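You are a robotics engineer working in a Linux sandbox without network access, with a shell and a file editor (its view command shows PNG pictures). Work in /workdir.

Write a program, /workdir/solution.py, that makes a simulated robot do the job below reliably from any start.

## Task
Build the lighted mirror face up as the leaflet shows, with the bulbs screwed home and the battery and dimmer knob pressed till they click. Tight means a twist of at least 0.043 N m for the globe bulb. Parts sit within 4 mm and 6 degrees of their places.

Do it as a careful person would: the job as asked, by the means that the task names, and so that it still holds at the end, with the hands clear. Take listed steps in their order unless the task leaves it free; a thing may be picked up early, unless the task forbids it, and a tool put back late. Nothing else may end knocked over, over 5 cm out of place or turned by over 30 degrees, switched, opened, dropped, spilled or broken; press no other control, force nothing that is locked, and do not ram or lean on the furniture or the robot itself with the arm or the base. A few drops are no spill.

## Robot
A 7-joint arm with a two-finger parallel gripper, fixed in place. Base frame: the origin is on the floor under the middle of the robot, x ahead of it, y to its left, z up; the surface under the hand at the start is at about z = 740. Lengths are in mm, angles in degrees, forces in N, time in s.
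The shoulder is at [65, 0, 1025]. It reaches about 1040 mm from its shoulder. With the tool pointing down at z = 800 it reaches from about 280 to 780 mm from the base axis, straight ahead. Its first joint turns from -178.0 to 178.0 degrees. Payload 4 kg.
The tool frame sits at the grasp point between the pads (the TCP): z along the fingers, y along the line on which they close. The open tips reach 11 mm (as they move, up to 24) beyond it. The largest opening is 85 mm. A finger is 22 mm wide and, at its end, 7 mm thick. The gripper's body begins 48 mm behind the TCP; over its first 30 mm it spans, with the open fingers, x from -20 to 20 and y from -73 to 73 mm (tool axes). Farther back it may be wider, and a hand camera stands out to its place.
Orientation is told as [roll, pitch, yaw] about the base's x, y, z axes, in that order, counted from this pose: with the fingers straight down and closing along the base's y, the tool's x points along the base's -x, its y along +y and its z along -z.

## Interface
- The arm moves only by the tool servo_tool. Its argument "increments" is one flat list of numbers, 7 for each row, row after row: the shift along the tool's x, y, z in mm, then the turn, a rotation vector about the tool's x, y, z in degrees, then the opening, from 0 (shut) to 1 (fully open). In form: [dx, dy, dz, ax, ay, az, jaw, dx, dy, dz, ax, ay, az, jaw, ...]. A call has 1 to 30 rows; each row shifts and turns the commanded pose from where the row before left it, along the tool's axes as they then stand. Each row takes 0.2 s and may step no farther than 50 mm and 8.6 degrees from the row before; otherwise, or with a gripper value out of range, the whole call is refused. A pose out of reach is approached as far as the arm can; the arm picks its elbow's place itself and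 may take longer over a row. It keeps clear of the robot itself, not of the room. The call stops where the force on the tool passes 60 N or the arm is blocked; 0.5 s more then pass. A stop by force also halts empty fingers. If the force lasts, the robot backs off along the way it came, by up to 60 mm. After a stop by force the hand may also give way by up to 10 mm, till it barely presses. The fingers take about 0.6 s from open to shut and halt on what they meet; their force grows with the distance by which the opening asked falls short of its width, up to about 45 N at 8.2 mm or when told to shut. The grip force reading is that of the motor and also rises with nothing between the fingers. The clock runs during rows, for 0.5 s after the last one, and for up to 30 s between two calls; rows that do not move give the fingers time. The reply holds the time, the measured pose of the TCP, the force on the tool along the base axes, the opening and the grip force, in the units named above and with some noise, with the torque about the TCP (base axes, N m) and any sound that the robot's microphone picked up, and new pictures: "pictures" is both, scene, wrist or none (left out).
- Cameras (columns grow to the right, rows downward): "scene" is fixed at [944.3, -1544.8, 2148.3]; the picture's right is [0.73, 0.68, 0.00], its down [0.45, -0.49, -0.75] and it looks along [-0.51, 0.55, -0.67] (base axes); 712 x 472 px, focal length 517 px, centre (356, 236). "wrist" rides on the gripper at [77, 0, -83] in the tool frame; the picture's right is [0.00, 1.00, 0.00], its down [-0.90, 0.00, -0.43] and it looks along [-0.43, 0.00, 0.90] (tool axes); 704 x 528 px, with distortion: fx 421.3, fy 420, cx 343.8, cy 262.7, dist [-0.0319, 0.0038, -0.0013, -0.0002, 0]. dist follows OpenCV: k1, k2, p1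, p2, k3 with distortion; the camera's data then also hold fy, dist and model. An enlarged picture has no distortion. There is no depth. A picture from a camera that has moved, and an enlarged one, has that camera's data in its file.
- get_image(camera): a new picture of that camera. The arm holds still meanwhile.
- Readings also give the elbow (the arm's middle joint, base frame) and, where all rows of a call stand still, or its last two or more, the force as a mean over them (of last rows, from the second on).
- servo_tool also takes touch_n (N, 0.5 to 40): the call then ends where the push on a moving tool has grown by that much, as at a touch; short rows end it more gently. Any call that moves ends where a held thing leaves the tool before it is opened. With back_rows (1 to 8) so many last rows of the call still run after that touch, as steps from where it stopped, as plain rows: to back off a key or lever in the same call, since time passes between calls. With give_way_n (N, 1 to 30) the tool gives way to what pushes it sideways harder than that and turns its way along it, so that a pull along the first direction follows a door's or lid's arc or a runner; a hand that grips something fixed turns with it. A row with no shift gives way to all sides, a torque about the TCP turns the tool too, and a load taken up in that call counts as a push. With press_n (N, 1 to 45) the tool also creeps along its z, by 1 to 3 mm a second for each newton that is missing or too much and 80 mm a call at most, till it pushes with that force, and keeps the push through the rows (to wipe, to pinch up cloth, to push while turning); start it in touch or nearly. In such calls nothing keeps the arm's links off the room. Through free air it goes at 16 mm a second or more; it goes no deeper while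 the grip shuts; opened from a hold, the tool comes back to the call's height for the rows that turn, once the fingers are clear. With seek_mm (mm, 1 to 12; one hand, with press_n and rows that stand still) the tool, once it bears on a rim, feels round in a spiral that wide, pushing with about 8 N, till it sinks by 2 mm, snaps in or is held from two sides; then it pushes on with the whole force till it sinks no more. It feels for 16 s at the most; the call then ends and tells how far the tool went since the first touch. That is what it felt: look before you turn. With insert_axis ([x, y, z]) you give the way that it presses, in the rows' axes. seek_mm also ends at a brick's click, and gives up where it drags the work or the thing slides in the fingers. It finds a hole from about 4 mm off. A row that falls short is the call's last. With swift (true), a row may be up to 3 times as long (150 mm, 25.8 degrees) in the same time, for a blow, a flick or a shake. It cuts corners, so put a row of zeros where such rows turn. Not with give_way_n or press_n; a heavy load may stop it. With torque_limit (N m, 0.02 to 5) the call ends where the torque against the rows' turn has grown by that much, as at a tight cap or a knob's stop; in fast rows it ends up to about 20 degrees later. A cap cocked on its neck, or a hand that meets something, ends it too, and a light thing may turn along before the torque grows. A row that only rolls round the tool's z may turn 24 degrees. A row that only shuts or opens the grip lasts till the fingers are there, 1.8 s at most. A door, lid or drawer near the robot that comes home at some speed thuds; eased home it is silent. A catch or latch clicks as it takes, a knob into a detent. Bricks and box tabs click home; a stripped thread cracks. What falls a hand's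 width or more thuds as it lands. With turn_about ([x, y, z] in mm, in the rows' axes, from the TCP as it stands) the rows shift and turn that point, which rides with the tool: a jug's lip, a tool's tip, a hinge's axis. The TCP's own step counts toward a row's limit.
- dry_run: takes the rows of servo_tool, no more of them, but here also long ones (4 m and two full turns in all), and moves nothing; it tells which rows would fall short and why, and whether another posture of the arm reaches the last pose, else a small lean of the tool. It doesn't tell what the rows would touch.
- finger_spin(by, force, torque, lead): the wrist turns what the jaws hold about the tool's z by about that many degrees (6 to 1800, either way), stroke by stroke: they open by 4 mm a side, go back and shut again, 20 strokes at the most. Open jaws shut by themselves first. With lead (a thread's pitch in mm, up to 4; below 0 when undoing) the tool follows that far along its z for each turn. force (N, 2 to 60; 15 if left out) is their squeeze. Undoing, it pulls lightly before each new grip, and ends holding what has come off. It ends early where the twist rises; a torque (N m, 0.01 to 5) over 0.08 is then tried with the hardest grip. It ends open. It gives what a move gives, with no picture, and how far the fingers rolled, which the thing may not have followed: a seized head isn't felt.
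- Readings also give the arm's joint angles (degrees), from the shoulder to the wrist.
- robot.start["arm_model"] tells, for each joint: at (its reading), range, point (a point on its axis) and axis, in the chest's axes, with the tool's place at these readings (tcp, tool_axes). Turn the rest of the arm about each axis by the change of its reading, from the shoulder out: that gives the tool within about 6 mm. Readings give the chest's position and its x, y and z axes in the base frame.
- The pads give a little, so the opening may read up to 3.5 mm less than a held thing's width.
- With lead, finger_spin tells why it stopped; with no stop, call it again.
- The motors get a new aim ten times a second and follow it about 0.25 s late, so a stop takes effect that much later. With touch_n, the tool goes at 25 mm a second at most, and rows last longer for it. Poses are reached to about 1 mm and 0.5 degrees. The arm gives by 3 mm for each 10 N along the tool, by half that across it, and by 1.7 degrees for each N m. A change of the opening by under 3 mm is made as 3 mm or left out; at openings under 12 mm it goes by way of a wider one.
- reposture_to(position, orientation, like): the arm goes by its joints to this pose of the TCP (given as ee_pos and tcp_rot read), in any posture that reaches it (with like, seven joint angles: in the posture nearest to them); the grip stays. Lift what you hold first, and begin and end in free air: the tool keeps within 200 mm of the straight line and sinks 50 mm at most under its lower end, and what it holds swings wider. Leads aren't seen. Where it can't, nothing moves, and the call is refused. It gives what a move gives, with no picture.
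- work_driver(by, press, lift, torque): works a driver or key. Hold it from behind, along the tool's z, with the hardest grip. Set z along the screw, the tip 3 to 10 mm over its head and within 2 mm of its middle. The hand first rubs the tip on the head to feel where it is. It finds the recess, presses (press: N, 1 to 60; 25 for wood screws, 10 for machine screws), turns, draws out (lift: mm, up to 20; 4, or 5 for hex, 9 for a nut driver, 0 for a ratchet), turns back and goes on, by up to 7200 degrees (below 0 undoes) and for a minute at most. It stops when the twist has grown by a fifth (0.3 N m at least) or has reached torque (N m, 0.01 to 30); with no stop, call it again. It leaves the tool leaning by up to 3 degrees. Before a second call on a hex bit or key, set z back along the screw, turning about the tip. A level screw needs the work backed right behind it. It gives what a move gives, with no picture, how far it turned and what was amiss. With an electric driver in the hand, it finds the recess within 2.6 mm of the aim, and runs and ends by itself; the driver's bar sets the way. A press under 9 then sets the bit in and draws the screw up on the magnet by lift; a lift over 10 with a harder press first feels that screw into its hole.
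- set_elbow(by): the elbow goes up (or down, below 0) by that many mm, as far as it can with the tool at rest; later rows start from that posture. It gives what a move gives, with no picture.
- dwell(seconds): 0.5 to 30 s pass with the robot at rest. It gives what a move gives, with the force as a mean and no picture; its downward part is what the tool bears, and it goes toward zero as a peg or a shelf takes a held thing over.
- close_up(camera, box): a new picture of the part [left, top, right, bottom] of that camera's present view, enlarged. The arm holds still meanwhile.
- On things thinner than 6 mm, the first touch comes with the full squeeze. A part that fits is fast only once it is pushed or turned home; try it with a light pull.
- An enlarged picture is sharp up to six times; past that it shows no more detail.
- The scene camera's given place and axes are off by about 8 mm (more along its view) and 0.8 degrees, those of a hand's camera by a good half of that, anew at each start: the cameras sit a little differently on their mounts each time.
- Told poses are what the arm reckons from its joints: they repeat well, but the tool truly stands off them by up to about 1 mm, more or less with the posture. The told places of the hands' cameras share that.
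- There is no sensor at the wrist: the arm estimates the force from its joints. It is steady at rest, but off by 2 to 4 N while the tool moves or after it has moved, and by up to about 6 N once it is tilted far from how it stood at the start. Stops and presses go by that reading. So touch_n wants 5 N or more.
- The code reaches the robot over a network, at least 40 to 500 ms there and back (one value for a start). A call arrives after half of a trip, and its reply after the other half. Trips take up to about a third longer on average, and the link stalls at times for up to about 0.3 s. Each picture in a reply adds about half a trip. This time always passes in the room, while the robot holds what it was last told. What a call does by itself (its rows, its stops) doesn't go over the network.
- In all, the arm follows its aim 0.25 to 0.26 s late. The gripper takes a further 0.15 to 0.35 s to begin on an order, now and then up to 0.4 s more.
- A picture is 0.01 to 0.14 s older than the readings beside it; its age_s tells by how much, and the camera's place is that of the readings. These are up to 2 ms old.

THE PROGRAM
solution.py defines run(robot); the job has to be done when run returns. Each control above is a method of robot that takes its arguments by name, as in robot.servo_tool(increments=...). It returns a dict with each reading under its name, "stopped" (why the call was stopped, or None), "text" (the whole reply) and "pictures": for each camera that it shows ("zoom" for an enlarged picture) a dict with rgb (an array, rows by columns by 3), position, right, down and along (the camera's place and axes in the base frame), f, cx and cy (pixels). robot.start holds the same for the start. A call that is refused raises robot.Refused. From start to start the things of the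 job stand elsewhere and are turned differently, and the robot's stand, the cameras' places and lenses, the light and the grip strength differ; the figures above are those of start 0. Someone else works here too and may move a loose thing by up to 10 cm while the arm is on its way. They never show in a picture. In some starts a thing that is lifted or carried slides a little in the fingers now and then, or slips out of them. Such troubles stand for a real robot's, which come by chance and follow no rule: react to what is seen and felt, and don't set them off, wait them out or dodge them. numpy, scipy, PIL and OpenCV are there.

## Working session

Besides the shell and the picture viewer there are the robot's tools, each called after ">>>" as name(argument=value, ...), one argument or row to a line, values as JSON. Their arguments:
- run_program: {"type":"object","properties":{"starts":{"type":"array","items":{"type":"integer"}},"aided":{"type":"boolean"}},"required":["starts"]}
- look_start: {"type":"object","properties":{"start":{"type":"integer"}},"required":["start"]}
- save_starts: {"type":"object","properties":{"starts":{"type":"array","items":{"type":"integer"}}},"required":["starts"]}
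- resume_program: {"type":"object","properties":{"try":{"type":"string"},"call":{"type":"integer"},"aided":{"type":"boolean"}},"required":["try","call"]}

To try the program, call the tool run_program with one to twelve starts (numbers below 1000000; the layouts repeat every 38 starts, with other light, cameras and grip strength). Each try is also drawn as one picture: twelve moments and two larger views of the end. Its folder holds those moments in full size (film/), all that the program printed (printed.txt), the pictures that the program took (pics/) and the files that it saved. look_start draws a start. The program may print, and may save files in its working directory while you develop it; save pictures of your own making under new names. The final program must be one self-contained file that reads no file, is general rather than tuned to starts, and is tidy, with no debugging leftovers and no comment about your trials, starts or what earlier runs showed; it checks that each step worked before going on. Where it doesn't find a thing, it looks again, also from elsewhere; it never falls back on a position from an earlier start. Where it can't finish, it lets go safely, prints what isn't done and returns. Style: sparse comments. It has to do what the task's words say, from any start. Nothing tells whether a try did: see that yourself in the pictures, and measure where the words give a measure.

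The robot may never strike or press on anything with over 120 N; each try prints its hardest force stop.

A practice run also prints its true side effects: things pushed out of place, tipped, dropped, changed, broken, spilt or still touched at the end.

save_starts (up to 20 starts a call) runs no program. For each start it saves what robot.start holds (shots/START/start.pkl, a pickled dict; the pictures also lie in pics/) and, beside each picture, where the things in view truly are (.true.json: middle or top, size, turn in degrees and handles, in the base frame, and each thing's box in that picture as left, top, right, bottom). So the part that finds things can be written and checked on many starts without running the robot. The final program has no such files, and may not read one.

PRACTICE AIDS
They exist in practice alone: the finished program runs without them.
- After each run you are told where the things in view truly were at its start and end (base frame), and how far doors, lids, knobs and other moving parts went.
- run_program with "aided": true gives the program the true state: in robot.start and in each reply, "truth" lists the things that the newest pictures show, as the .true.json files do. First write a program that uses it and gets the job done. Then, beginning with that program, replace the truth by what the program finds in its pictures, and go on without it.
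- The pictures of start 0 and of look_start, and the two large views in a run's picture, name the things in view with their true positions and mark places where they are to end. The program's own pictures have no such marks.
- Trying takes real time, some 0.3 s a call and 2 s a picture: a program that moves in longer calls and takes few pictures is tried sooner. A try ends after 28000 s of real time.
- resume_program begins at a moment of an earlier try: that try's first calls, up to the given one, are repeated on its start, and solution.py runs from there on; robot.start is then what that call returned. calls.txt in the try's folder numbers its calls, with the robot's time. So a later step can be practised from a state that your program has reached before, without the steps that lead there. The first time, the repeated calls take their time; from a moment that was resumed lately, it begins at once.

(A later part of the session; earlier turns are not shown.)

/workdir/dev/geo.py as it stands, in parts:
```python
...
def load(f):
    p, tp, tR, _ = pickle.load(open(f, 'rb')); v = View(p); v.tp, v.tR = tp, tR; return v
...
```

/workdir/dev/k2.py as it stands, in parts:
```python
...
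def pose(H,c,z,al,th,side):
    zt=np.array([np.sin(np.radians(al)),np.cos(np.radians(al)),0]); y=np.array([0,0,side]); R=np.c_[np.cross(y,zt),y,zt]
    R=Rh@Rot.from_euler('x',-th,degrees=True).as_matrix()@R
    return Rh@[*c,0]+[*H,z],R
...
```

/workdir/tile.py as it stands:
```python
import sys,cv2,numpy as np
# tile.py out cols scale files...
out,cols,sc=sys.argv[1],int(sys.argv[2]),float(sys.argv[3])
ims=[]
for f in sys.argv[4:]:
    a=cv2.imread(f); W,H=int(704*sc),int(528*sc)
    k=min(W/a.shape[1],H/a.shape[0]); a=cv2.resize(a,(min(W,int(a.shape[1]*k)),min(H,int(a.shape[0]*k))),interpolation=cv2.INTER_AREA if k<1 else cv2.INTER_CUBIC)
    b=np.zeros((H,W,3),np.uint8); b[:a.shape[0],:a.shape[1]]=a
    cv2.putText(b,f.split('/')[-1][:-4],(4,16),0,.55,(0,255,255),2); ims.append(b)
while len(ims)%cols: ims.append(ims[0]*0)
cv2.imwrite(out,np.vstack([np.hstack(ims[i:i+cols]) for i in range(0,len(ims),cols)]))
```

```bash
cd /workdir; cat runs/018_start0/printed.txt | cut -c1-330; python tile.py /tmp/a.png 4 0.7 runs/018_start0/k{0,1,2,3,4,5,6}.png
```

```text
 e [-0.7  0.1  0.3] [-0.   0.  -0.2] F [ 0.7 -1.6  0.9] M [0.22 0.23 0.12] 54.0 
spin -20 0.03 e [0. 0. 0.] [0. 0. 0.] F [ 0.4 -0.2 -0.5] M [-0.02  0.11 -0.08] 54.0 the twist at the wrist rose to the torque asked for mean force: [0.16, -0.41, -0.45] fingers rolled: 0.0 strokes: 2 stopped: the twist at the wrist rose to the torque asked for
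   TRUE [104.5 -68.4 821. ] {'name': 'globe bulb', 'yaw': -39.0, 'tilt': 0, 'foot_top_z': [794.0, 848.0]}
spin -20 0.04 e [0. 0. 0.] [0. 0. 0.] F [ 1.1 -0.1 -0.2] M [-0.05  0.23  0.04] 54.0 the twist at the wrist rose to the torque asked for mean force: [0.71, -0.87, -0.2] fingers rolled: -1.0 strokes: 2 stopped: the twist at the wrist rose to the torque asked for
   TRUE [104.5 -68.4 821. ] {'name': 'globe bulb', 'yaw': -37.0, 'tilt': 0, 'foot_top_z': [794.0, 848.0]}
spin -20 0.05 e [0. 0. 0.] [0. 0. 0.] F [ 0.8 -0.8 -0.6] M [0.13 0.28 0.1 ] 54.5  mean force: [0.05, -1.29, -0.67] fingers rolled: -20.0 strokes: 2
   TRUE [104.5 -68.4 821. ] {'name': 'globe bulb', 'yaw': -16.0, 'tilt': 0, 'foot_top_z': [794.0, 848.0]}
spin -20 0.06 e [0. 0. 0.] [0. 0. 0.] F [ 1.2 -0.2  0.1] M [-0.01  0.2   0.02] 54.5  mean force: [0.68, -0.88, 0.12] fingers rolled: -20.0 strokes: 1
   TRUE [104.5 -68.4 821. ] {'name': 'globe bulb', 'yaw': 4.0, 'tilt': 0, 'foot_top_z': [795.0, 848.0]}
spin -20 0.07 e [0. 0. 0.] [0. 0. 0.] F [0.8 0.7 0.5] M [-0.04  0.16  0.07] 54.5  mean force: [0.92, -0.13, 0.43] fingers rolled: -20.0 strokes: 1
   TRUE [104.5 -68.4 822. ] {'name': 'globe bulb', 'yaw': 24.0, 'tilt': 0, 'foot_top_z': [795.0, 848.0]}
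spin 200 0.06 e [0. 0. 0.] [0. 0. 0.] F [-0.6 -0.4  0.1] M [-0.02  0.04  0.01] 54.0 the twist at the wrist rose to the torque asked for mean force: [-0.66, 0.09, -0.05] fingers rolled: 42.0 strokes: 2 stopped: the twist at the wrist rose to the torque asked for
   TRUE [104.5 -68.4 821. ] {'name': 'globe bulb', 'yaw': -37.0, 'tilt': 0, 'foot_top_z': [794.0, 848.0]}
spin 60 0.07 e [0. 0. 0.] [0. 0. 0.] F [-0.4 -0.8  0.4] M [0.06 0.04 0.05] 53.2 the twist at the wrist rose to the torque asked for mean force: [-0.98, -0.25, 0.37] fingers rolled: 2.0 strokes: 2 stopped: the twist at the wrist rose to the torque asked for
   TRUE [104.5 -68.4 821. ] {'name': 'globe bulb', 'yaw': -43.0, 'tilt': 0, 'foot_top_z': [794.0, 848.0]}
spin 60 0.08 e [0. 0. 0.] [0. 0. 0.] F [ 2.6 -0.4 -2. ] M [0.15 0.5  0.1 ] 54.0 the twist at the wrist rose to the torque asked for mean force: [1.55, -2.11, -1.99] fingers rolled: 2.0 strokes: 2 stopped: the twist at the wrist rose to the torque asked for
   TRUE [104.5 -68.4 821. ] {'name': 'globe bulb', 'yaw': -44.0, 'tilt': 0, 'foot_top_z': [794.0, 848.0]}
 e [ 0.1  0.1 -0.1] [-0.2  0.4 -0.2] F [1.6 0.9 0.5] M [-0.14  0.27  0.06] 42.0 
 e [-0.1 -0.1 -0.3] [-0.2  0.4 -0.1] F [1.8 1.2 1. ] M [-0.25  0.27  0.07] 25.5  mean force: [2.03, -0.48, 1.06]
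26.5
   TRUE [ -1.6 -75.3 831. ] {'name': 'black dimmer knob', 'yaw': -99.0, 'tilt': 1, 'foot_top_z': [823.0, 839.0]}
 e [ 0.2 -0.3 -1.7] [-0.1  0.5 -0.1] F [ 1.3  0.4 -0.3] M [-0.13  0.21  0.  ] 25.5 
   TRUE [  0.5 -74.6 808. ] {'name': 'black dimmer knob', 'yaw': -99.0, 'tilt': 1, 'foot_top_z': [800.0, 816.0]}
 e [0. 0. 0.] [0. 0. 0.] F [ 0.8 -0.4  1.4] M [-0.02  0.13  0.02] 25.5 stopped in row 8: the force on the tool changed by as much as was asked; the commanded pose now lies on the row's line, as far along as the tool got stopped in row 8: the force on the tool changed by as much as was asked; the commanded pose now lies on the ro
[  0.32059642 -74.24673204 817.2       ]
   TRUE [  0.5 -74.6 799. ] {'name': 'black dimmer knob', 'yaw': -99.0, 'tilt': 1, 'foot_top_z': [791.0, 807.0]}
   TRUE [  0.5 -74.6 799. ] {'name': 'black dimmer knob', 'yaw': -100.0, 'tilt': 0, 'foot_top_z': [791.0, 807.0]}
touch e [0. 0. 0.] [0. 0. 0.] F [0.7 1.1 2.7] M [-0.18  0.13  0.14] 0.0 stopped in row 7: the force on the tool changed by as much as was asked; the commanded pose now lies on the row's line, as far along as the tool got stopped in row 7: the force on the tool changed by as much as was asked; the commanded pose now lies on the r
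[ -0.38552236 -73.53863864 830.7       ]
   TRUE [  0.5 -74.6 799. ] {'name': 'black dimmer knob', 'yaw': -100.0, 'tilt': 0, 'foot_top_z': [791.0, 807.0]}
press 10 e [0. 0. 0.] [0. 0. 0.] F [ 1.6  0.7 10.5] M [-0.31  0.1   0.15] 0.0  mean force: [1.61, -0.42, 9.14]
[ -0.87960805 -72.90155204 830.6       ]
   TRUE [ -0.2 -73.9 798. ] {'name': 'black dimmer knob', 'yaw': -100.0, 'tilt': 0, 'foot_top_z': [790.0, 807.0]}
press 20 e [0. 0. 0.] [0. 0. 0.] F [ 2.  -2.5 20.5] M [-0.42  0.11  0.16] 0.0  mean force: [-0.02, -2.98, 19.03]
[ -0.87960805 -72.90155204 830.4       ]
   TRUE [ -0.2 -73.9 798. ] {'name': 'black dimmer knob', 'yaw': -100.0, 'tilt': 0, 'foot_top_z': [790.0, 806.0]}
press 30 e [0. 0. 0.] [0. 0. 0.] F [ 3.7 -6.5 30.1] M [-0.53 -0.11  0.18] 0.0  mean force: [-1.99, -6.51, 28.35] heard: snap
[ -0.8093911  -73.25520382 829.3       ]
   TRUE [ -0.2 -73.9 797. ] {'name': 'black dimmer knob', 'yaw': -100.0, 'tilt': 0, 'foot_top_z': [789.0, 805.0]}
   TRUE [ -0.2 -73.9 797. ] {'name': 'black dimmer knob', 'yaw': -100.0, 'tilt': 0, 'foot_top_z': [789.0, 805.0]}
spin 60 0.1 e [0. 0. 0.] [0. 0. 0.] F [ 1.3 -0.8 -1.2] M [0.06 0.29 0.12] 53.5 the twist at the wrist rose to the torque asked for mean force: [0.47, -1.45, -1.17] fingers rolled: 1.0 strokes: 2 stopped: the twist at the wrist rose to the torque asked for
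   TRUE [104.5 -68.4 821. ] {'name': 'globe bulb', 'yaw': -44.0, 'tilt': 0, 'foot_top_z': [794.0, 848.0]}
spin 60 0.13 e [0. 0. 0.] [0. 0. 0.] F [ 0.8  0.2 -0.7] M [0.02 0.19 0.03] 52.8 the twist at the wrist rose to the torque asked for mean force: [0.71, -0.43, -0.74] fingers rolled: 2.0 strokes: 2 stopped: the twist at the wrist rose to the torque asked for
   TRUE [104.5 -68.4 821. ] {'name': 'globe bulb', 'yaw': -43.0, 'tilt': 0, 'foot_top_z': [794.0, 848.0]}
spin 60 0.17 e [0. 0. 0.] [0. 0. 0.] F [ 1.5  0.6 -0.5] M [-0.09  0.26  0.16] 54.0 the twist at the wrist rose to the torque asked for mean force: [1.18, -0.37, -0.15] fingers rolled: 2.0 strokes: 2 stopped: the twist at the wrist rose to the torque asked for
   TRUE [104.5 -68.4 821. ] {'name': 'globe bulb', 'yaw': -44.0, 'tilt': 0, 'foot_top_z': [794.0, 848.0]}
spin 60 0.22 e [0. 0. 0.] [0. 0. 0.] F [ 1.6 -0.3 -0.9] M [0.03 0.16 0.  ] 53.5 the twist at the wrist rose to the torque asked for mean force: [0.99, -1.44, -0.88] fingers rolled: 2.0 strokes: 2 stopped: the twist at the wrist rose to the torque asked for
   TRUE [104.5 -68.4 821. ] {'name': 'globe bulb', 'yaw': -44.0, 'tilt': 0, 'foot_top_z': [794.0, 848.0]}
spin 60 0.3 e [0. 0. 0.] [0. 0. 0.] F [ 0.1  1.6 -0.6] M [-0.24 -0.01  0.02] 53.5 the twist at the wrist rose to the torque asked for mean force: [1.04, 1.03, -0.46] fingers rolled: 2.0 strokes: 2 stopped: the twist at the wrist rose to the torque asked for
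   TRUE [104.5 -68.4 821. ] {'name': 'globe bulb', 'yaw': -44.0, 'tilt': 0, 'foot_top_z': [794.0, 848.0]}
spin 60 0.45 e [0. 0. 0.] [0. 0. 0.] F [ 1.1 -0.3 -1.1] M [0.1  0.2  0.05] 54.0 the twist at the wrist rose to the torque asked for mean force: [0.74, -1.21, -1.08] fingers rolled: 2.0 strokes: 2 stopped: the twist at the wrist rose to the torque asked for
   TRUE [104.5 -68.4 821. ] {'name': 'globe bulb', 'yaw': -43.0, 'tilt': 0, 'foot_top_z': [794.0, 848.0]}
```

View /tmp/a.png

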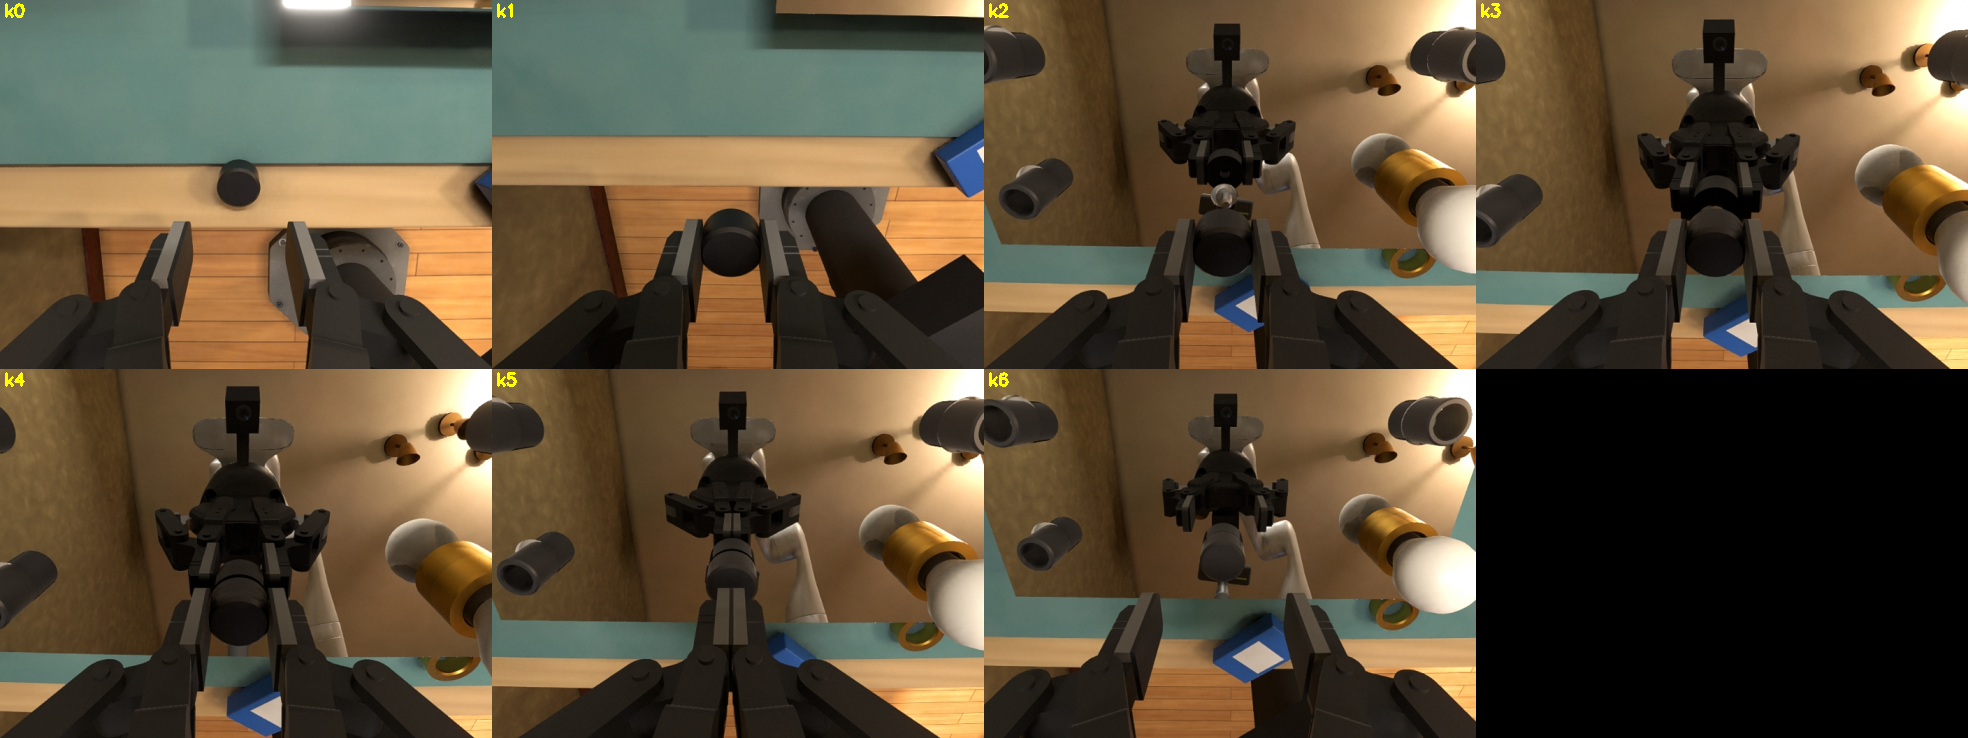

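```bash
cd /workdir
cat > /tmp/q.py <<'EOF'
import json,numpy as np
from scipy.spatial.transform import Rotation as Rot
rows=[]
for s in range(38):
    T={}
    for c in ('scene','wrist'):
        for t in json.load(open(f'shots/{s}/pics/000_{c}.true.json'))['things']: T[(t['name'],tuple(t['centre']))]=t
    T=list(T.values()); h=[t for t in T if 'housing' in t['name']][0]
    R=Rot.from_euler('z',h['yaw'],degrees=True).as_matrix(); o=np.array([*h['centre'][:2],0])
    L=[(t['name'].split()[-1],(np.array(t['centre'])-o)@R,t['tilt']) for t in T if t['name'].split()[-1] in('ring','bulb','pack','knob')]
    close=[]
    for i,a in enumerate(L):
        for b in L[:i]:
            d=np.linalg.norm((a[1]-b[1])[:2])
            if d<(70 if 'pack' in (a[0],b[0]) else 50): close.append(f'{a[0]}-{b[0]} {d:.0f}')
    print(s,h['centre'],h['yaw'],(-o@R).round()[:2],len(L),'lying',[(int(p[0]),int(p[1]),int(p[2]),t) for n,p,t in L if n=='bulb' and t>5],close,[t['name'] for t in T if t['name'].split()[-1] not in('ring','bulb','pack','knob','pane','housing')])
EOF
python /tmp/q.py; python - <<'EOF'
import pickle
st=pickle.load(open('/workdir/shots/3/start.pkl','rb'))
print(st.keys()); print(st['arm_model']); print({k:v for k,v in st['pictures']['wrist'].items() if k!='rgb'}, st['ee_pos'])
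EOF
df -h /workdir | tail -1
```

```text
0 [330.0, 542.0, 777.0] -45.0 [ 150. -617.] 14 lying [(226, 144, 756, 68), (366, 92, 762, 68)] [] []
1 [330.0, 471.0, 777.0] -45.0 [ 100. -566.] 14 lying [(239, -199, 757, 80), (380, -125, 762, 68), (188, 185, 756, 68)] [] []
2 [365.0, 506.0, 777.0] -45.0 [ 100. -616.] 14 lying [(142, -58, 762, 68), (301, -128, 762, 68), (320, 154, 756, 68)] [] []
3 [365.0, 436.0, 777.0] -45.0 [  50. -566.] 14 lying [(186, -135, 762, 68), (369, -176, 761, 64), (278, 189, 756, 68)] [] []
4 [436.0, 506.0, 777.0] -45.0 [  49. -666.] 13 lying [(391, -74, 762, 68), (251, 144, 756, 68)] [] ['project board']
5 [360.0, 594.0, 777.0] -45.0 [ 165. -675.] 13 lying [(173, -74, 762, 68), (333, -45, 763, 80), (365, 64, 762, 68)] [] ['project board']
6 [400.0, 542.0, 777.0] -45.0 [ 100. -666.] 13 lying [(379, 67, 763, 80), (322, 152, 756, 68), (386, -51, 762, 68)] [] []
7 [383.0, 476.0, 777.0] -44.0 [  55. -608.] 14 lying [(362, 1, 766, 100), (366, 160, 756, 68), (275, 129, 765, 139)] [] []
8 [330.0, 542.0, 777.0] -45.0 [ 150. -617.] 14 lying [(363, -19, 766, 100), (325, 163, 756, 68), (413, 65, 762, 68)] [] []
9 [365.0, 506.0, 777.0] -45.0 [ 100. -616.] 14 lying [(382, -9, 762, 68), (416, 92, 762, 68), (256, 194, 756, 68), (325, -176, 762, 68)] ['knob-pack 67'] []
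10 [400.0, 542.0, 777.0] -45.0 [ 100. -666.] 14 lying [(112, -132, 762, 68), (384, -169, 762, 68), (385, 24, 762, 68), (348, 201, 756, 68)] [] []
11 [400.0, 542.0, 777.0] -45.0 [ 100. -666.] 13 lying [(183, -126, 762, 68), (234, -67, 762, 68), (310, 143, 756, 68)] [] ['project board']
12 [365.0, 436.0, 777.0] -45.0 [  50. -566.] 13 lying [(294, -79, 762, 68), (354, -51, 762, 68)] [] ['project board']
13 [506.0, 506.0, 777.0] -45.0 [   0. -716.] 14 lying [(193, -148, 762, 68), (386, -85, 762, 68), (424, 48, 761, 64), (370, 189, 756, 67)] [] []
14 [365.0, 515.0, 777.0] -45.0 [ 106. -622.] 14 lying [(366, -14, 762, 68), (271, 154, 756, 68), (234, -135, 762, 68)] [] []
15 [259.0, 542.0, 777.0] -45.0 [ 200. -566.] 14 lying [(388, 48, 762, 67), (181, 107, 762, 67), (265, 144, 756, 68)] ['pack-ring 67'] []
16 [330.0, 612.0, 777.0] -45.0 [ 199. -666.] 14 lying [(190, -58, 762, 67), (375, -9, 762, 68), (224, 177, 756, 68), (349, 111, 761, 64)] ['bulb-ring 36'] []
17 [353.0, 427.0, 777.0] -45.0 [  52. -552.] 14 lying [(417, 57, 762, 68), (222, 142, 756, 68), (337, 108, 762, 68)] [] []
18 [471.0, 471.0, 777.0] -45.0 [   0. -666.] 13 lying [(366, -9, 766, 100), (376, 78, 762, 68)] [] []
19 [436.0, 436.0, 777.0] -45.0 [   0. -617.] 13 lying [(181, -77, 762, 68), (320, 142, 757, 80)] [] []
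20 [330.0, 400.0, 777.0] -45.0 [  49. -516.] 13 lying [(396, -48, 762, 68), (144, 137, 756, 68), (297, 168, 756, 68)] [] []
21 [330.0, 612.0, 777.0] -45.0 [ 199. -666.] 13 lying [(399, -136, 762, 67), (416, 44, 762, 67), (255, 138, 756, 67)] [] ['project board']
22 [365.0, 365.0, 777.0] -45.0 [   0. -516.] 14 lying [(186, -200, 756, 68), (176, 105, 762, 67), (362, 75, 762, 67)] [] []
23 [471.0, 471.0, 777.0] -45.0 [   0. -666.] 13 lying [(296, -219, 755, 64), (386, -75, 762, 68), (403, 84, 762, 68)] [] ['project board']
24 [388.0, 630.0, 777.0] -46.0 [ 184. -717.] 14 lying [(157, -45, 762, 68), (293, 218, 756, 68), (373, -50, 762, 68)] [] []
25 [459.0, 493.0, 777.0] -46.0 [  36. -673.] 14 lying [(107, -144, 762, 68), (318, -79, 762, 68)] [] []
26 [400.0, 612.0, 777.0] -45.0 [ 150. -716.] 14 lying [(315, -48, 762, 68), (396, 103, 762, 68), (366, 42, 762, 68)] [] []
27 [420.0, 521.0, 777.0] -45.0 [  71. -665.] 14 lying [(140, -207, 756, 68), (382, -27, 762, 68), (424, 82, 762, 67)] [] []
28 [259.0, 542.0, 777.0] -45.0 [ 200. -566.] 13 lying [(18, -183, 761, 64), (366, -24, 762, 68), (308, 168, 756, 68), (251, 105, 766, 100), (364, 79, 762, 68)] [] ['project board']
29 [436.0, 436.0, 777.0] -45.0 [   0. -617.] 14 lying [(393, 33, 762, 68), (352, 136, 756, 67)] [] []
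30 [330.0, 542.0, 777.0] -45.0 [ 150. -617.] 13 lying [(134, -222, 755, 64), (374, -80, 762, 68), (190, 195, 756, 68), (368, 92, 762, 68), (243, -127, 762, 68)] [] ['project board']
31 [294.0, 436.0, 777.0] -45.0 [ 100. -516.] 14 lying [(365, 82, 766, 100), (335, 142, 756, 68), (188, 131, 756, 68), (244, -145, 762, 68)] [] []
32 [259.0, 471.0, 777.0] -45.0 [ 150. -516.] 14 lying [(359, -16, 762, 68), (281, 172, 756, 67)] [] []
33 [400.0, 471.0, 777.0] -45.0 [  50. -616.] 13 lying [(315, -42, 766, 100), (149, 53, 765, 95), (210, 168, 756, 68), (439, 136, 757, 80)] [] ['project board']
34 [471.0, 471.0, 777.0] -45.0 [   0. -666.] 13 lying [(390, -87, 762, 68), (366, 94, 762, 68)] [] []
35 [283.0, 450.0, 777.0] -46.0 [ 127. -516.] 14 lying [(200, 142, 756, 68), (361, 43, 766, 100), (403, 99, 762, 68), (386, -82, 762, 68), (264, 146, 756, 67)] ['knob-pack 67'] []
36 [398.0, 542.0, 777.0] -46.0 [ 113. -663.] 14 lying [(299, 170, 756, 68), (331, -53, 762, 67), (370, 63, 762, 67)] [] []
37 [365.0, 436.0, 777.0] -45.0 [  50. -566.] 14 lying [(183, -134, 762, 68), (200, -49, 762, 68), (352, 176, 756, 67), (226, -121, 762, 68), (306, 155, 756, 68)] ['bulb-bulb 44', 'bulb-bulb 50'] []
dict_keys(['stopped', 'text', 'clock', 'ee_pos', 'tcp_rot', 'wrist_force', 'moment', 'grip_width', 'gripper_force', 'joint angles', 'elbow', 'chest position', 'chest axes', 'pictures', 'arm_model'])
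{'at': [75.3, 24.19, 5.7, 79.67, -2.36, 76.15, 110.43], 'range': [[-175.0, 175.0], [-126.0, 126.0], [-175.0, 175.0], [2.0, 145.0], [-175.0, 175.0], [-117.0, 117.0], [-175.0, 175.0]], 'point': [[60.0, 0.0, -128.4], [65.2, -1.4, 0.0], [93.2, 80.4, 191.9], [109.1, 166.0, 383.5], [174.0, 357.8, 333.8], [209.8, 454.3, 308.6], [209.9, 454.6, 141.1]], 'axis': [[0.0, 0.0, 1.0], [-0.9672, 0.2538, 0.0], [-0.104, -0.3964, -0.9122], [-0.9395, 0.3402, -0.0407], [-0.3399, -0.91, 0.2376], [-0.9369, 0.3497, -0.0007], [-0.0013, -0.0015, 1.0]], 'slides': [False, False, False, False, False, False, False], 'tcp': [210.1, 454.8, -0.9], 'tool_axes': [[-1.0, 0.0008, -0.0013], [0.0008, 1.0, 0.0015], [0.0013, 0.0015, -1.0]]}
{'position': array([ 133. ,  454.5, 1106.2]), 'right': array([4.e-04, 1.e+00, 8.e-04]), 'down': array([ 9.025e-01, -6.000e-04,  4.306e-01]), 'along': array([ 4.306e-01,  6.000e-04, -9.025e-01]), 'f': 421.3, 'cx': 343.8, 'cy': 262.7, 'fy': 420.0, 'dist': array([-0.0319,  0.0038, -0.0013, -0.0002,  0.    ]), 'model': 'radial', 'age_s': 0.014} [210.2, 455.0, 1024.0]
/dev/vda        252G  1.9G   80G   3% /
```

```bash
cd /workdir; grep -h -o '{"name": "project board"[^}]*}' shots/*/pics/*.true.json | head -3; grep -n "dry_run" -A3 runs/*/calls.txt | head -10; python - <<'EOF'
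import sys; sys.path.insert(0,'dev')
from geo import *
x=np.load('dev/cal0.npy')
V={n:load(f'runs/017_start0/{n}.pkl') for n in 'l0 l1 l1z l2 l4 l4z l6z'.split()}
for n in ('l1z','l4z'):
    print(V[n].rgb.shape,V[n].f)
im=np.hstack([cv2.resize(V['l1z'].rgb[90:410,200:480],None,fx=3,fy=3,interpolation=cv2.INTER_CUBIC),cv2.resize(V['l4z'].rgb[190:510,210:490],None,fx=3,fy=3,interpolation=cv2.INTER_CUBIC)])
cv2.imwrite('/tmp/a.png',im[:,:,::-1])
EOF
```

```text
{"name": "project board", "centre": [375.0, 517.0, 755.0], "size": [880.0, 300.0, 30.0], "yaw": -45.0, "tilt": 0, "foot_top_z": [740.0, 770.0], "box": [506, 172, 640, 268]}
{"name": "project board", "centre": [375.0, 517.0, 755.0], "size": [880.0, 300.0, 30.0], "yaw": -45.0, "tilt": 0, "foot_top_z": [740.0, 770.0], "box": [146, -11, 599, 446]}
{"name": "project board", "centre": [340.0, 411.0, 755.0], "size": [880.0, 300.0, 30.0], "yaw": -45.0, "tilt": 0, "foot_top_z": [740.0, 770.0], "box": [466, 75, 620, 193]}
runs/009_start0/calls.txt:2:2 2.1 s dry_run
runs/009_start0/calls.txt-3-3 5.0 s reposture_to
runs/009_start0/calls.txt-4-4 8.3 s servo_tool
runs/009_start0/calls.txt-5-5 9.4 s dwell
(525, 704, 3) [876.7 876.7]
(525, 704, 3) [811. 811.]
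```

View /tmp/a.png

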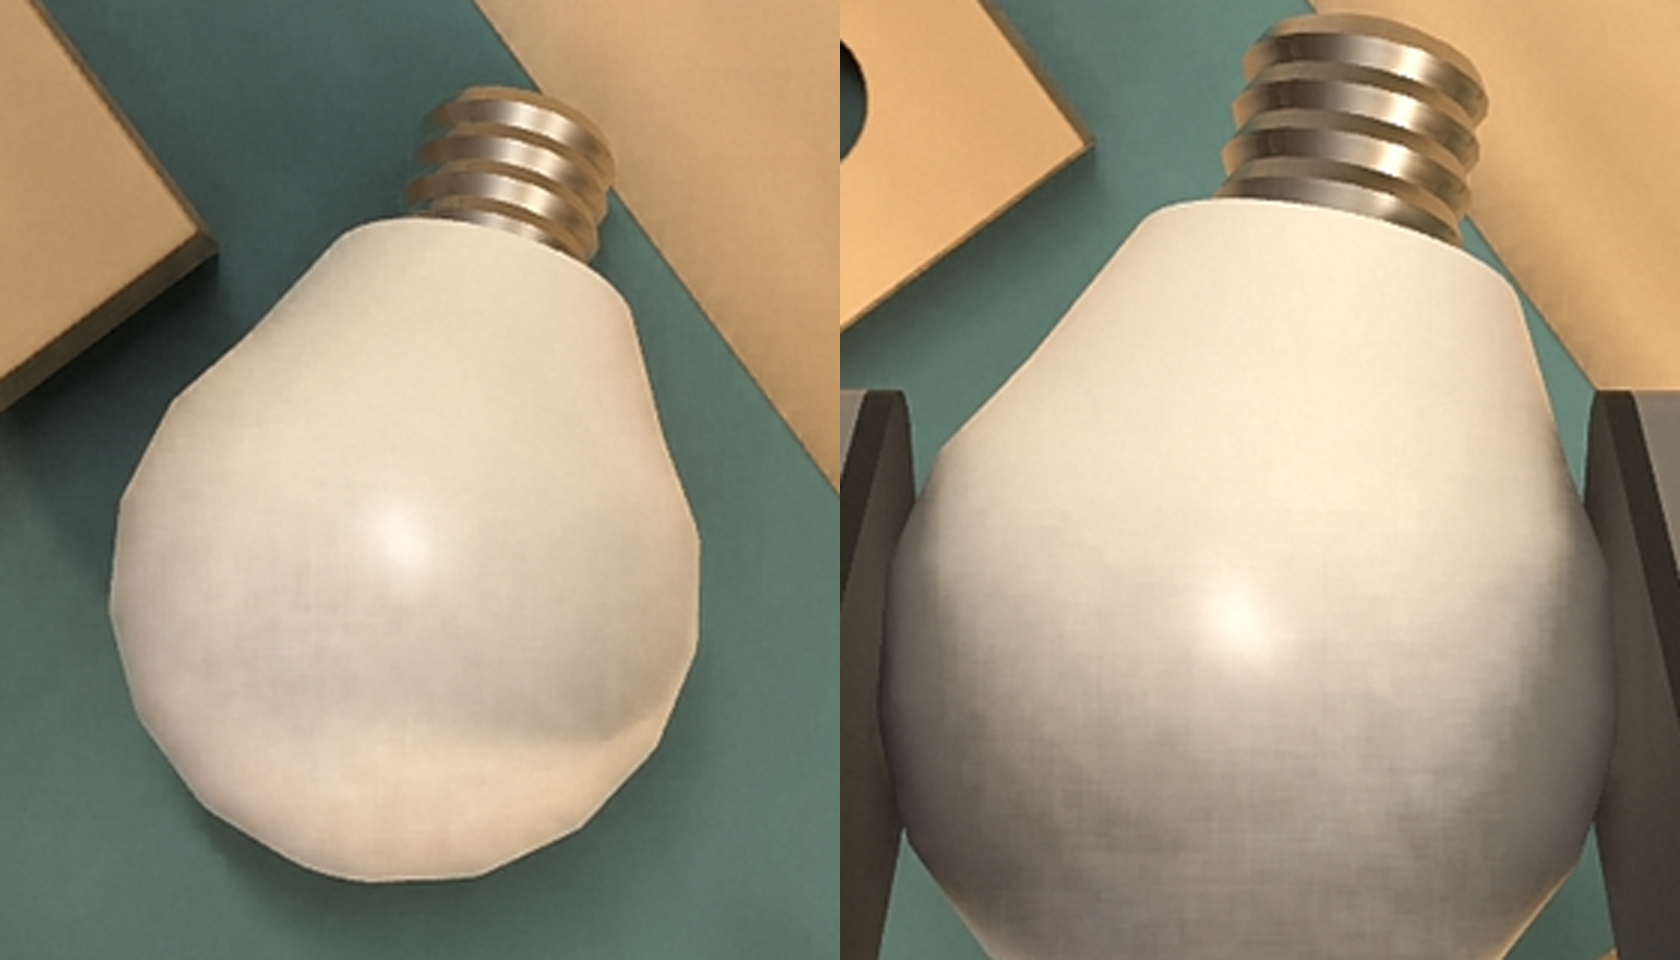

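```bash
mkdir -p /workdir/src /workdir/data; cd /workdir; cat > src/a_geometry.py <<'EOF'
"""Builds the lighted mirror: battery, pane, trim rings, bulbs and dimmer knob, in the leaflet's order."""
from functools import cached_property
from itertools import combinations, product

import cv2
import numpy as np
from scipy.ndimage import map_coordinates
from scipy.optimize import least_squares
from scipy.spatial.transform import Rotation

X, Y, Z = np.eye(3)


class Trouble(Exception):
    pass


# ---------------------------------------------------------------- geometry (mm, degrees)

def norm(v):
    return np.linalg.norm(v, axis=-1)


def unit(v):
    return v / np.maximum(norm(v), 1e-9)[..., None]


def wrap(degrees):
    return (degrees + 180) % 360 - 180


def angle(a, b):
    return np.degrees(np.arctan2(norm(np.cross(a, b)), np.dot(a, b)))


def bearing(v):
    return np.degrees(np.arctan2(v[1], v[0]))


def toward(degrees):
    return np.array([np.cos(np.radians(degrees)), np.sin(np.radians(degrees)), 0])


def turn(vector):
    return Rotation.from_rotvec(vector, degrees=True).as_matrix()


def turn_of(R):
    return Rotation.from_matrix(R).as_rotvec(degrees=True)


def swing(a, b):
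    """The shortest turn that takes direction a to b."""
    return unit(np.cross(a, b) + 1e-7 * X) * angle(a, b)


def hand(heading, lean=0, way=0):
    """Tool axes with the camera on the side `heading` and the fingers leaning toward `way`."""
    return turn(lean * np.cross(toward(way), Z)) @ turn(heading * Z) @ np.diag([1, -1, -1])


def heading_and_tilt(R):
    tilt = swing(-Z, R[:, 2])
    return bearing(turn(-tilt) @ R[:, 0]), tilt


class Pose:
    def __init__(self, p=(0, 0, 0), R=np.eye(3)):
        self.p, self.R = np.array(p, float), R

    def __call__(self, points):
        return np.asarray(points) @ self.R.T + self.p

    def __matmul__(self, other):
        return Pose(self(other.p), self.R @ other.R)

    def local(self, points):
        return (points - self.p) @ self.R

    def inverse(self):
        return Pose(-self.p @ self.R, self.R.T)

    def moved(self, shift):
        return Pose(self.p + shift, self.R)

    def back(self, distance):
        return self.moved(-distance * self.R[:, 2])


# A curve is an array of (point, tangent) pairs.

def circle(r, at, count=32):
    t = np.arange(count) * 2 * np.pi / count
    out = np.c_[np.cos(t), np.sin(t), 0 * t]
    return np.stack([r * out + at, np.cross(Z, out)], 1)


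def line(a, b, count):
    points = np.linspace(a, b, count + 2)[1:-1]
    return np.stack([points, np.tile(unit(np.subtract(b, a)), (count, 1))], 1)


def polygon(corners, z, step):
    ends = np.c_[corners, np.full(len(corners), z)].astype(float)
    return np.concatenate([line(a, b, max(2, int(norm(b - a) / step))) for a, b in zip(ends, np.roll(ends, 1, 0))])


def rectangle(x0, x1, y0, y1, z, step):
    return polygon([(x0, y0), (x1, y0), (x1, y1), (x0, y1)], z, step)


NO_CURVE = np.zeros((0, 2, 3))


class Box:
    def __init__(self, x0, x1, y0, y1, z0, z1):
        self.middle = np.array([x1 + x0, y1 + y0, z1 + z0]) / 2
        self.half = np.array([x1 - x0, y1 - y0, z1 - z0]) / 2

    def distance(self, q):
        d = np.abs(q - self.middle) - self.half
        return norm(np.maximum(d, 0)) + np.minimum(d.max(-1), 0)

    def silhouette(self, eye):
        return NO_CURVE


class Ball:
    def __init__(self, r):
        self.r = r

    def distance(self, q):
        return norm(q) - self.r

    def silhouette(self, eye):
        k = self.r / norm(eye)
        return circle(self.r * np.sqrt(1 - k * k), self.r * k * Z, 48) @ turn(swing(Z, eye)).T


class Cone:
    """A cut cone or cylinder along z, hollow if it has a bore."""

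    def __init__(self, r0, z0, r1, z1, bore=0, at=(0, 0)):
        self.r0, self.z0, self.r1, self.z1, self.bore, self.at = r0, z0, r1, z1, bore, np.array([*at, 0])
        self.outward, self.upward = unit(np.array([z1 - z0, r0 - r1]))

    def distance(self, q):
        r, z = norm((q - self.at)[..., :2]), q[..., 2]
        side = (r - self.r0) * self.outward + (z - self.z0) * self.upward
        if self.bore:
            side = np.maximum(side, self.bore - r)
        cap = np.maximum(self.z0 - z, z - self.z1)
        return np.hypot(np.maximum(side, 0), np.maximum(cap, 0)) + np.minimum(np.maximum(side, cap), 0)

    def silhouette(self, eye):
        eye = eye - self.at
        cosine = (self.r0 - self.upward / self.outward * (eye[2] - self.z0)) / max(norm(eye[:2]), 1e-6)
        if abs(cosine) > 0.95 or angle(eye, Z) < 12:
            return NO_CURVE
        ways = [toward(bearing(eye) + side * np.degrees(np.arccos(cosine))) for side in (1, -1)]
        count = int((self.z1 - self.z0) / 3) + 1
        return np.concatenate([line(self.at + self.r0 * w + self.z0 * Z, self.at + self.r1 * w + self.z1 * Z, count)
                               for w in ways])

EOF
cat > src/b_parts.py <<'EOF'

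# ---------------------------------------------------------------- the parts of the kit

class Shape:
    def __init__(self, name, size, solids, edges):
        self.name, self.size, self.solids = name, size, solids
        self.edges = np.concatenate([NO_CURVE, *edges])


SOCKETS = [(x, y) for x in (-105, 105) for y in (68, 0, -68)]
SOCKET_TOP, SHAFT_TOP, PANE_THICKNESS = 22, 12, 3
SHAFT, POCKET = (0, -74), (0, 10)
POCKET_RIM = np.add(POCKET, [(36, 23.5), (15, 23.5), (15, 43), (-15, 43), (-15, 23.5), (-36, 23.5),
                             (-36, -23.5), (-15, -23.5), (-15, -43), (15, -43), (15, -23.5), (36, -23.5)])
TRAY_HOLES = [(x, y, 0) for x in (-70, 0, 70) for y in (-35, 35)]

# Flat parts have their origin in the middle of their top, small parts in their middle, the bulb in its globe's.
HOUSING = Shape('housing', 170,
                [Box(-125, 125, -95, 95, -40, 0), Cone(3, 0, 3, SHAFT_TOP, at=SHAFT),
                 *[Cone(10.5, 0, 10.5, SOCKET_TOP, at=s) for s in SOCKETS]],
                [rectangle(-125, 125, -95, 95, 0, 14), polygon(POCKET_RIM, 0, 7),
                 *[circle(r, (*s, z), 16) for s in SOCKETS for r, z in ((10.5, 0), (10.5, 21), (7.35, 21.3))]])
PANE = Shape('pane', 180, [Box(-140, 140, -110, 110, -PANE_THICKNESS, 0)],
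             [rectangle(-140, 140, -110, 110, 0, 10), circle(7.4, (*SHAFT, 0), 12),
              *[circle(11.5, (*s, 0), 20) for s in SOCKETS]])
TRAY = Shape('tray', 110, [Box(-90, 90, -55, 55, -15, 0)],
             [rectangle(-90, 90, -55, 55, 0, 10), *[circle(7.75, h, 12) for h in TRAY_HOLES]])
MAT = Shape('mat', 800, [Box(-695, 185, -220, 80, -21, -15), Box(-627, -475, -117, -9, -15, 9)], [])
LEAFLET = Shape('leaflet', 400, [Box(-212, 212, 0, 305, -4, 0)], [rectangle(-212, 212, 0, 305, 0, 10)])
BATTERY = Shape('battery', 45, [Box(-35, 35, -22.5, 22.5, -8, 8)],
                [rectangle(-35, 35, -22.5, 22.5, 7.6, 4), rectangle(-17.5, 17.5, -18, 18, 8.1, 3)])
RING = Shape('ring', 20, [Cone(17.5, -7, 17.5, 7, bore=12)],
             [circle(r, z * Z) for r in (17.5, 12) for z in (7, -7)])
KNOB = Shape('knob', 16, [Cone(13, -8, 13, 6.5), Cone(13, 6.5, 11.5, 8)], [circle(13, z * Z) for z in (6.5, -8)])
BULB = Shape('bulb', 36, [Ball(18.75), Cone(10, -22, 15.5, -10.5), Cone(6.6, -35, 6.6, -22)],
             [circle(10, -22 * Z, 24), circle(6.4, -35 * Z, 20)])


class Thing:
    def __init__(self, shape, pose):
        self.shape, self.pose = shape, pose

    def distance(self, points):
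        q = self.pose.local(points)
        return np.min([solid.distance(q) for solid in self.shape.solids], axis=0)

    def outline(self, eye, others=()):
        """Its edges and silhouettes that show from `eye`, in its own frame."""
        curve = np.concatenate([self.shape.edges, *[s.silhouette(self.pose.local(eye)) for s in self.shape.solids]])
        points = self.pose(curve[:, 0])
        rays = unit(eye - points)
        blockers = [self, *[t for t in others if t is not self and t.may_hide(self, eye)]]
        travelled, hidden = np.full(len(points), 0.8), np.zeros(len(points), bool)
        for _ in range(22):
            gap = np.min([t.distance(points + rays * travelled[:, None]) for t in blockers], axis=0)
            hidden |= gap < -0.2
            travelled = np.minimum(travelled + np.maximum(gap, 1.2), norm(eye - points))
        return curve[~hidden]

    def may_hide(self, other, eye):
        way = np.linspace(other.pose.p, eye, 12)
        return self.distance(way).min() < other.shape.size + 15


def fingertip(width):
    """How far the fingertips reach beyond the TCP at this opening."""
    return np.sqrt(57.5 ** 2 - (width / 2 - 5.5) ** 2) - 33


def finger(width, side):
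    """Spheres (x, y, z, r) that fill one finger with its linkage."""
    y, tip = width / 2, fingertip(width)
    swung = np.radians(39 - 46 * width / 85)
    knuckle = np.array([30.6 + 31.7 * np.cos(swung), -83.5 + 31.7 * np.sin(swung)])
    joint = np.array([y + 25.5, tip - 51])
    spheres = [(x, y + dy, tip - dz, 1.5) for x in (-9.5, -3, 3, 9.5) for dy in (1.5, 6) for dz in (1.5, 7, 13, 20, 28)]
    spheres += [(x, y + dy, tip - dz, r) for x in (-6, 6) for dy, dz, r in ((7, 24, 5), (9, 33, 7), (16, 43, 8))]
    spheres += [(x, *yz, 8) for x in (-6, 6) for yz in np.linspace(joint, knuckle, 4)]
    spheres += [(x, *yz, 8) for x in (-12, 12) for yz in np.linspace((y + 7.5, tip - 44), (13, -77), 4)]
    return np.array(spheres) * (1, side, 1, 1)


WRIST = np.array([(0, y, -72, 22) for y in (-20, 0, 20)] + [(0, 0, -z, 46) for z in range(112, 340, 28)]
                 + [(79, 0, -90, 22), (55, 0, -112, 16)] + [(55, y, -185, 24) for y in (-30, 0, 30)], float)


def gripper(width):
    return np.concatenate([finger(width, 1), finger(width, -1), WRIST])

EOF
cat > src/d_arm.py <<'EOF'

# ---------------------------------------------------------------- the arm

SHOULDER = np.array([60, 0, 1025])
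UPPER_ARM, FOREARM, WRIST_TO_TCP = 421, 314, 309.5


def roll(pose):
    """About what the last joint reads at this pose."""
    return wrap(heading_and_tilt(pose.R)[0] - bearing(pose.back(WRIST_TO_TCP).p - SHOULDER))


def ease(pose):
    """How far the pose is from the limits of reach and wrist bend, in about degrees; below 0 it is beyond them."""
    span = pose.back(WRIST_TO_TCP).p - SHOULDER
    length = norm(span)
    room = min(UPPER_ARM + FOREARM - 6 - length, length - 255) / 2
    if room < 0:
        return room
    bend = np.degrees(np.arccos((FOREARM ** 2 + length ** 2 - UPPER_ARM ** 2) / (2 * FOREARM * length)))
    forearm = turn(bend * unit(np.cross(Z, span))) @ span
    return min(room, 115 - angle(forearm, pose.R[:, 2]))


class Arm:
    def __init__(self, robot):
        self.robot, self.jaw = robot, 85
        self.note(robot.start)

    def note(self, reply):
        R = Rotation.from_euler('xyz', reply['tcp_rot'], degrees=True).as_matrix() @ np.diag([-1, 1, -1])
        self.reply, self.pose, self.width = reply, Pose(reply['ee_pos'], R), reply['grip_width']
        return reply

    def rows(self, path, step, sweep):
        rows, here = [], self.pose
        for goal in path:
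            shift, spin = goal.p - here.p, turn_of(here.R.T @ goal.R)
            n = int(max(norm(shift) / step, norm(spin) / sweep)) + 1
            rows += [[*(shift / n @ here.R @ turn(spin * k / n)), *(spin / n), self.jaw / 85] for k in range(n)]
            here = goal
        return rows

    def send(self, rows, **options):
        for i in range(0, len(rows), 30):
            reply = self.note(self.robot.servo_tool(increments=np.ravel(rows[i:i + 30]).tolist(), **options))
            if reply['stopped'] or 'out of reach' in reply['text']:
                return False
        return True

    def move(self, *path, step=45, sweep=8, **options):
        """Go through these poses in straight lines; tells whether it got to the end."""
        return self.send(self.rows(path, step, sweep), **options)

    def stay(self, count=1, **options):
        return self.send([[0] * 6 + [self.jaw / 85]] * count, **options)

    def grip(self, jaw):
        self.jaw = jaw
        self.stay()

    def reaches(self, path):
        rows = self.rows(path, 400, 45)
        if len(rows) > 30:
            return False
        try:
            return 'every row is in reach' in self.robot.dry_run(increments=np.ravel(rows).tolist())['text']
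        except self.robot.Refused:
            return False

    def glides(self, goal, rise):
        """Arched paths to the goal, turning the hand one way round or the other, the likelier first."""
        (h0, tilt0), (h1, tilt1) = heading_and_tilt(self.pose.R), heading_and_tilt(goal.R)
        now = self.reply['joint angles'][6]
        now += wrap(roll(self.pose) - now)
        ends = [roll(goal)] + [roll(goal) - np.sign(roll(goal)) * 360] * int(abs(roll(goal)) > 130)
        for end in sorted(ends, key=lambda e: abs(e) + abs(e - now) / 4):
            sweep = end - now + wrap(h1 - h0 - end + now)
            n = int(max(norm(goal.p - self.pose.p) / 70, abs(sweep) / 25, norm(tilt1 - tilt0) / 15, 3 * (rise > 0))) + 1
            yield [Pose(self.pose.p + t * (goal.p - self.pose.p) + rise * min(1, 4 * t, 4 - 4 * t) * Z,
                        turn(tilt0 + t * (tilt1 - tilt0)) @ hand(h0 + t * sweep)) for t in np.arange(1, n + 1) / n]

EOF
cat > dev/collect.py <<'EOF'

import pickle
def run(robot):
    arm = Arm(robot); out = {'start': {k: v for k, v in robot.start.items()}, 'views': {}}
    w = robot.start['pictures']['wrist']
    mount = arm.pose.inverse() @ Pose(w['position'], np.array([w['right'], w['down'], w['along']]).T)
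    T = {}
    def learn(tr):
        for t in tr: T[(t['name'], tuple(np.round(np.array(t['centre']) / 15)))] = t
    learn(robot.start['truth'])
    h = [t for t in T.values() if 'housing' in t['name']][0]
    H = Pose([*h['centre'][:2], 0], turn(h['yaw'] * Z)); out['H'] = (H.p, H.R); vv = h['yaw'] + 90
    def go(goal, rise=0):
        for path in arm.glides(goal, rise):
            if arm.reaches(path): return arm.move(*path)
        print('no way', H.local(goal.p).round(), ease(goal), roll(goal))
    def shot(name, eye, R):
        if go(Pose(eye - R @ mount.p, R)):
            o = robot.get_image(camera='wrist'); p = dict(o['pictures']['wrist']); learn(o['truth'])
            p['rgb'] = cv2.imencode('.png', p['rgb'])[1]; out['views'][name] = (p, arm.width)
            if len(out['views']) == 1: print(o.keys(), robot.dry_run(increments=[0, 0, 5, 0, 0, 0, 1]))
    def aim(name, target, R, d, side=0):
        shot(name, target - d * (R @ mount.R[:, 2]) + side * R[:, 1], R)
    def outward(p): return bearing(p - SHOULDER)
    shot('first', H([40, -50, 1140]), hand(outward(H.p), 25, outward(H.p)))
    c = H([0, 0, 790]); o = outward(c)
    aim('c0', c, hand(o + 80, 12, o), 300); aim('c1', c, hand(o + 20, 35, o - 10), 290)
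    aim('c2', c, hand(o - 30, 0, o), 280); aim('c3', c, hand(o - 90, 22, o + 30), 300)
    for i, (u, v) in enumerate([(-260, -150), (20, -150), (300, -150), (400, 60), (230, 70), (-280, 20)]):
        shot('s%d' % i, H([u, v, 1110]), hand(vv, 25, vv))
    go(Pose(H([100, -50, 1000]), hand(vv, 20, vv)))
    aim('side', H([210, 150, 760]), hand(vv - 60, 25, vv + 40), 300)
    go(Pose(H([300, 0, 950]), hand(vv, 20, vv)))
    parts = [t for t in T.values() if t['name'].split()[-1] in ('ring', 'knob', 'pack') or 'bulb' in t['name'] and t['tilt'] > 5]
    parts.sort(key=lambda t: -H.local(np.array(t['centre']))[0]); n = 0
    for i, t in enumerate(parts):
        p = np.array(t['centre']); q = H.local(p)
        if 'ring' in t['name'] and t['tilt'] < 3:
            n += 1
            if n > 2: continue
        if q[1] > 110 and q[0] < 270: continue
        o = outward(p); R = hand(o, 15, o)
        for k, s in enumerate((45, -45)): aim('p%d_%d' % (i, k), p, R, 215, s)
    out['truth'] = list(T.values()); out['parts'] = parts
    pickle.dump(out, open('set.pkl', 'wb'))
EOF
cat src/a_geometry.py src/b_parts.py src/d_arm.py dev/collect.py > solution.py
```

```text
(no output)
```

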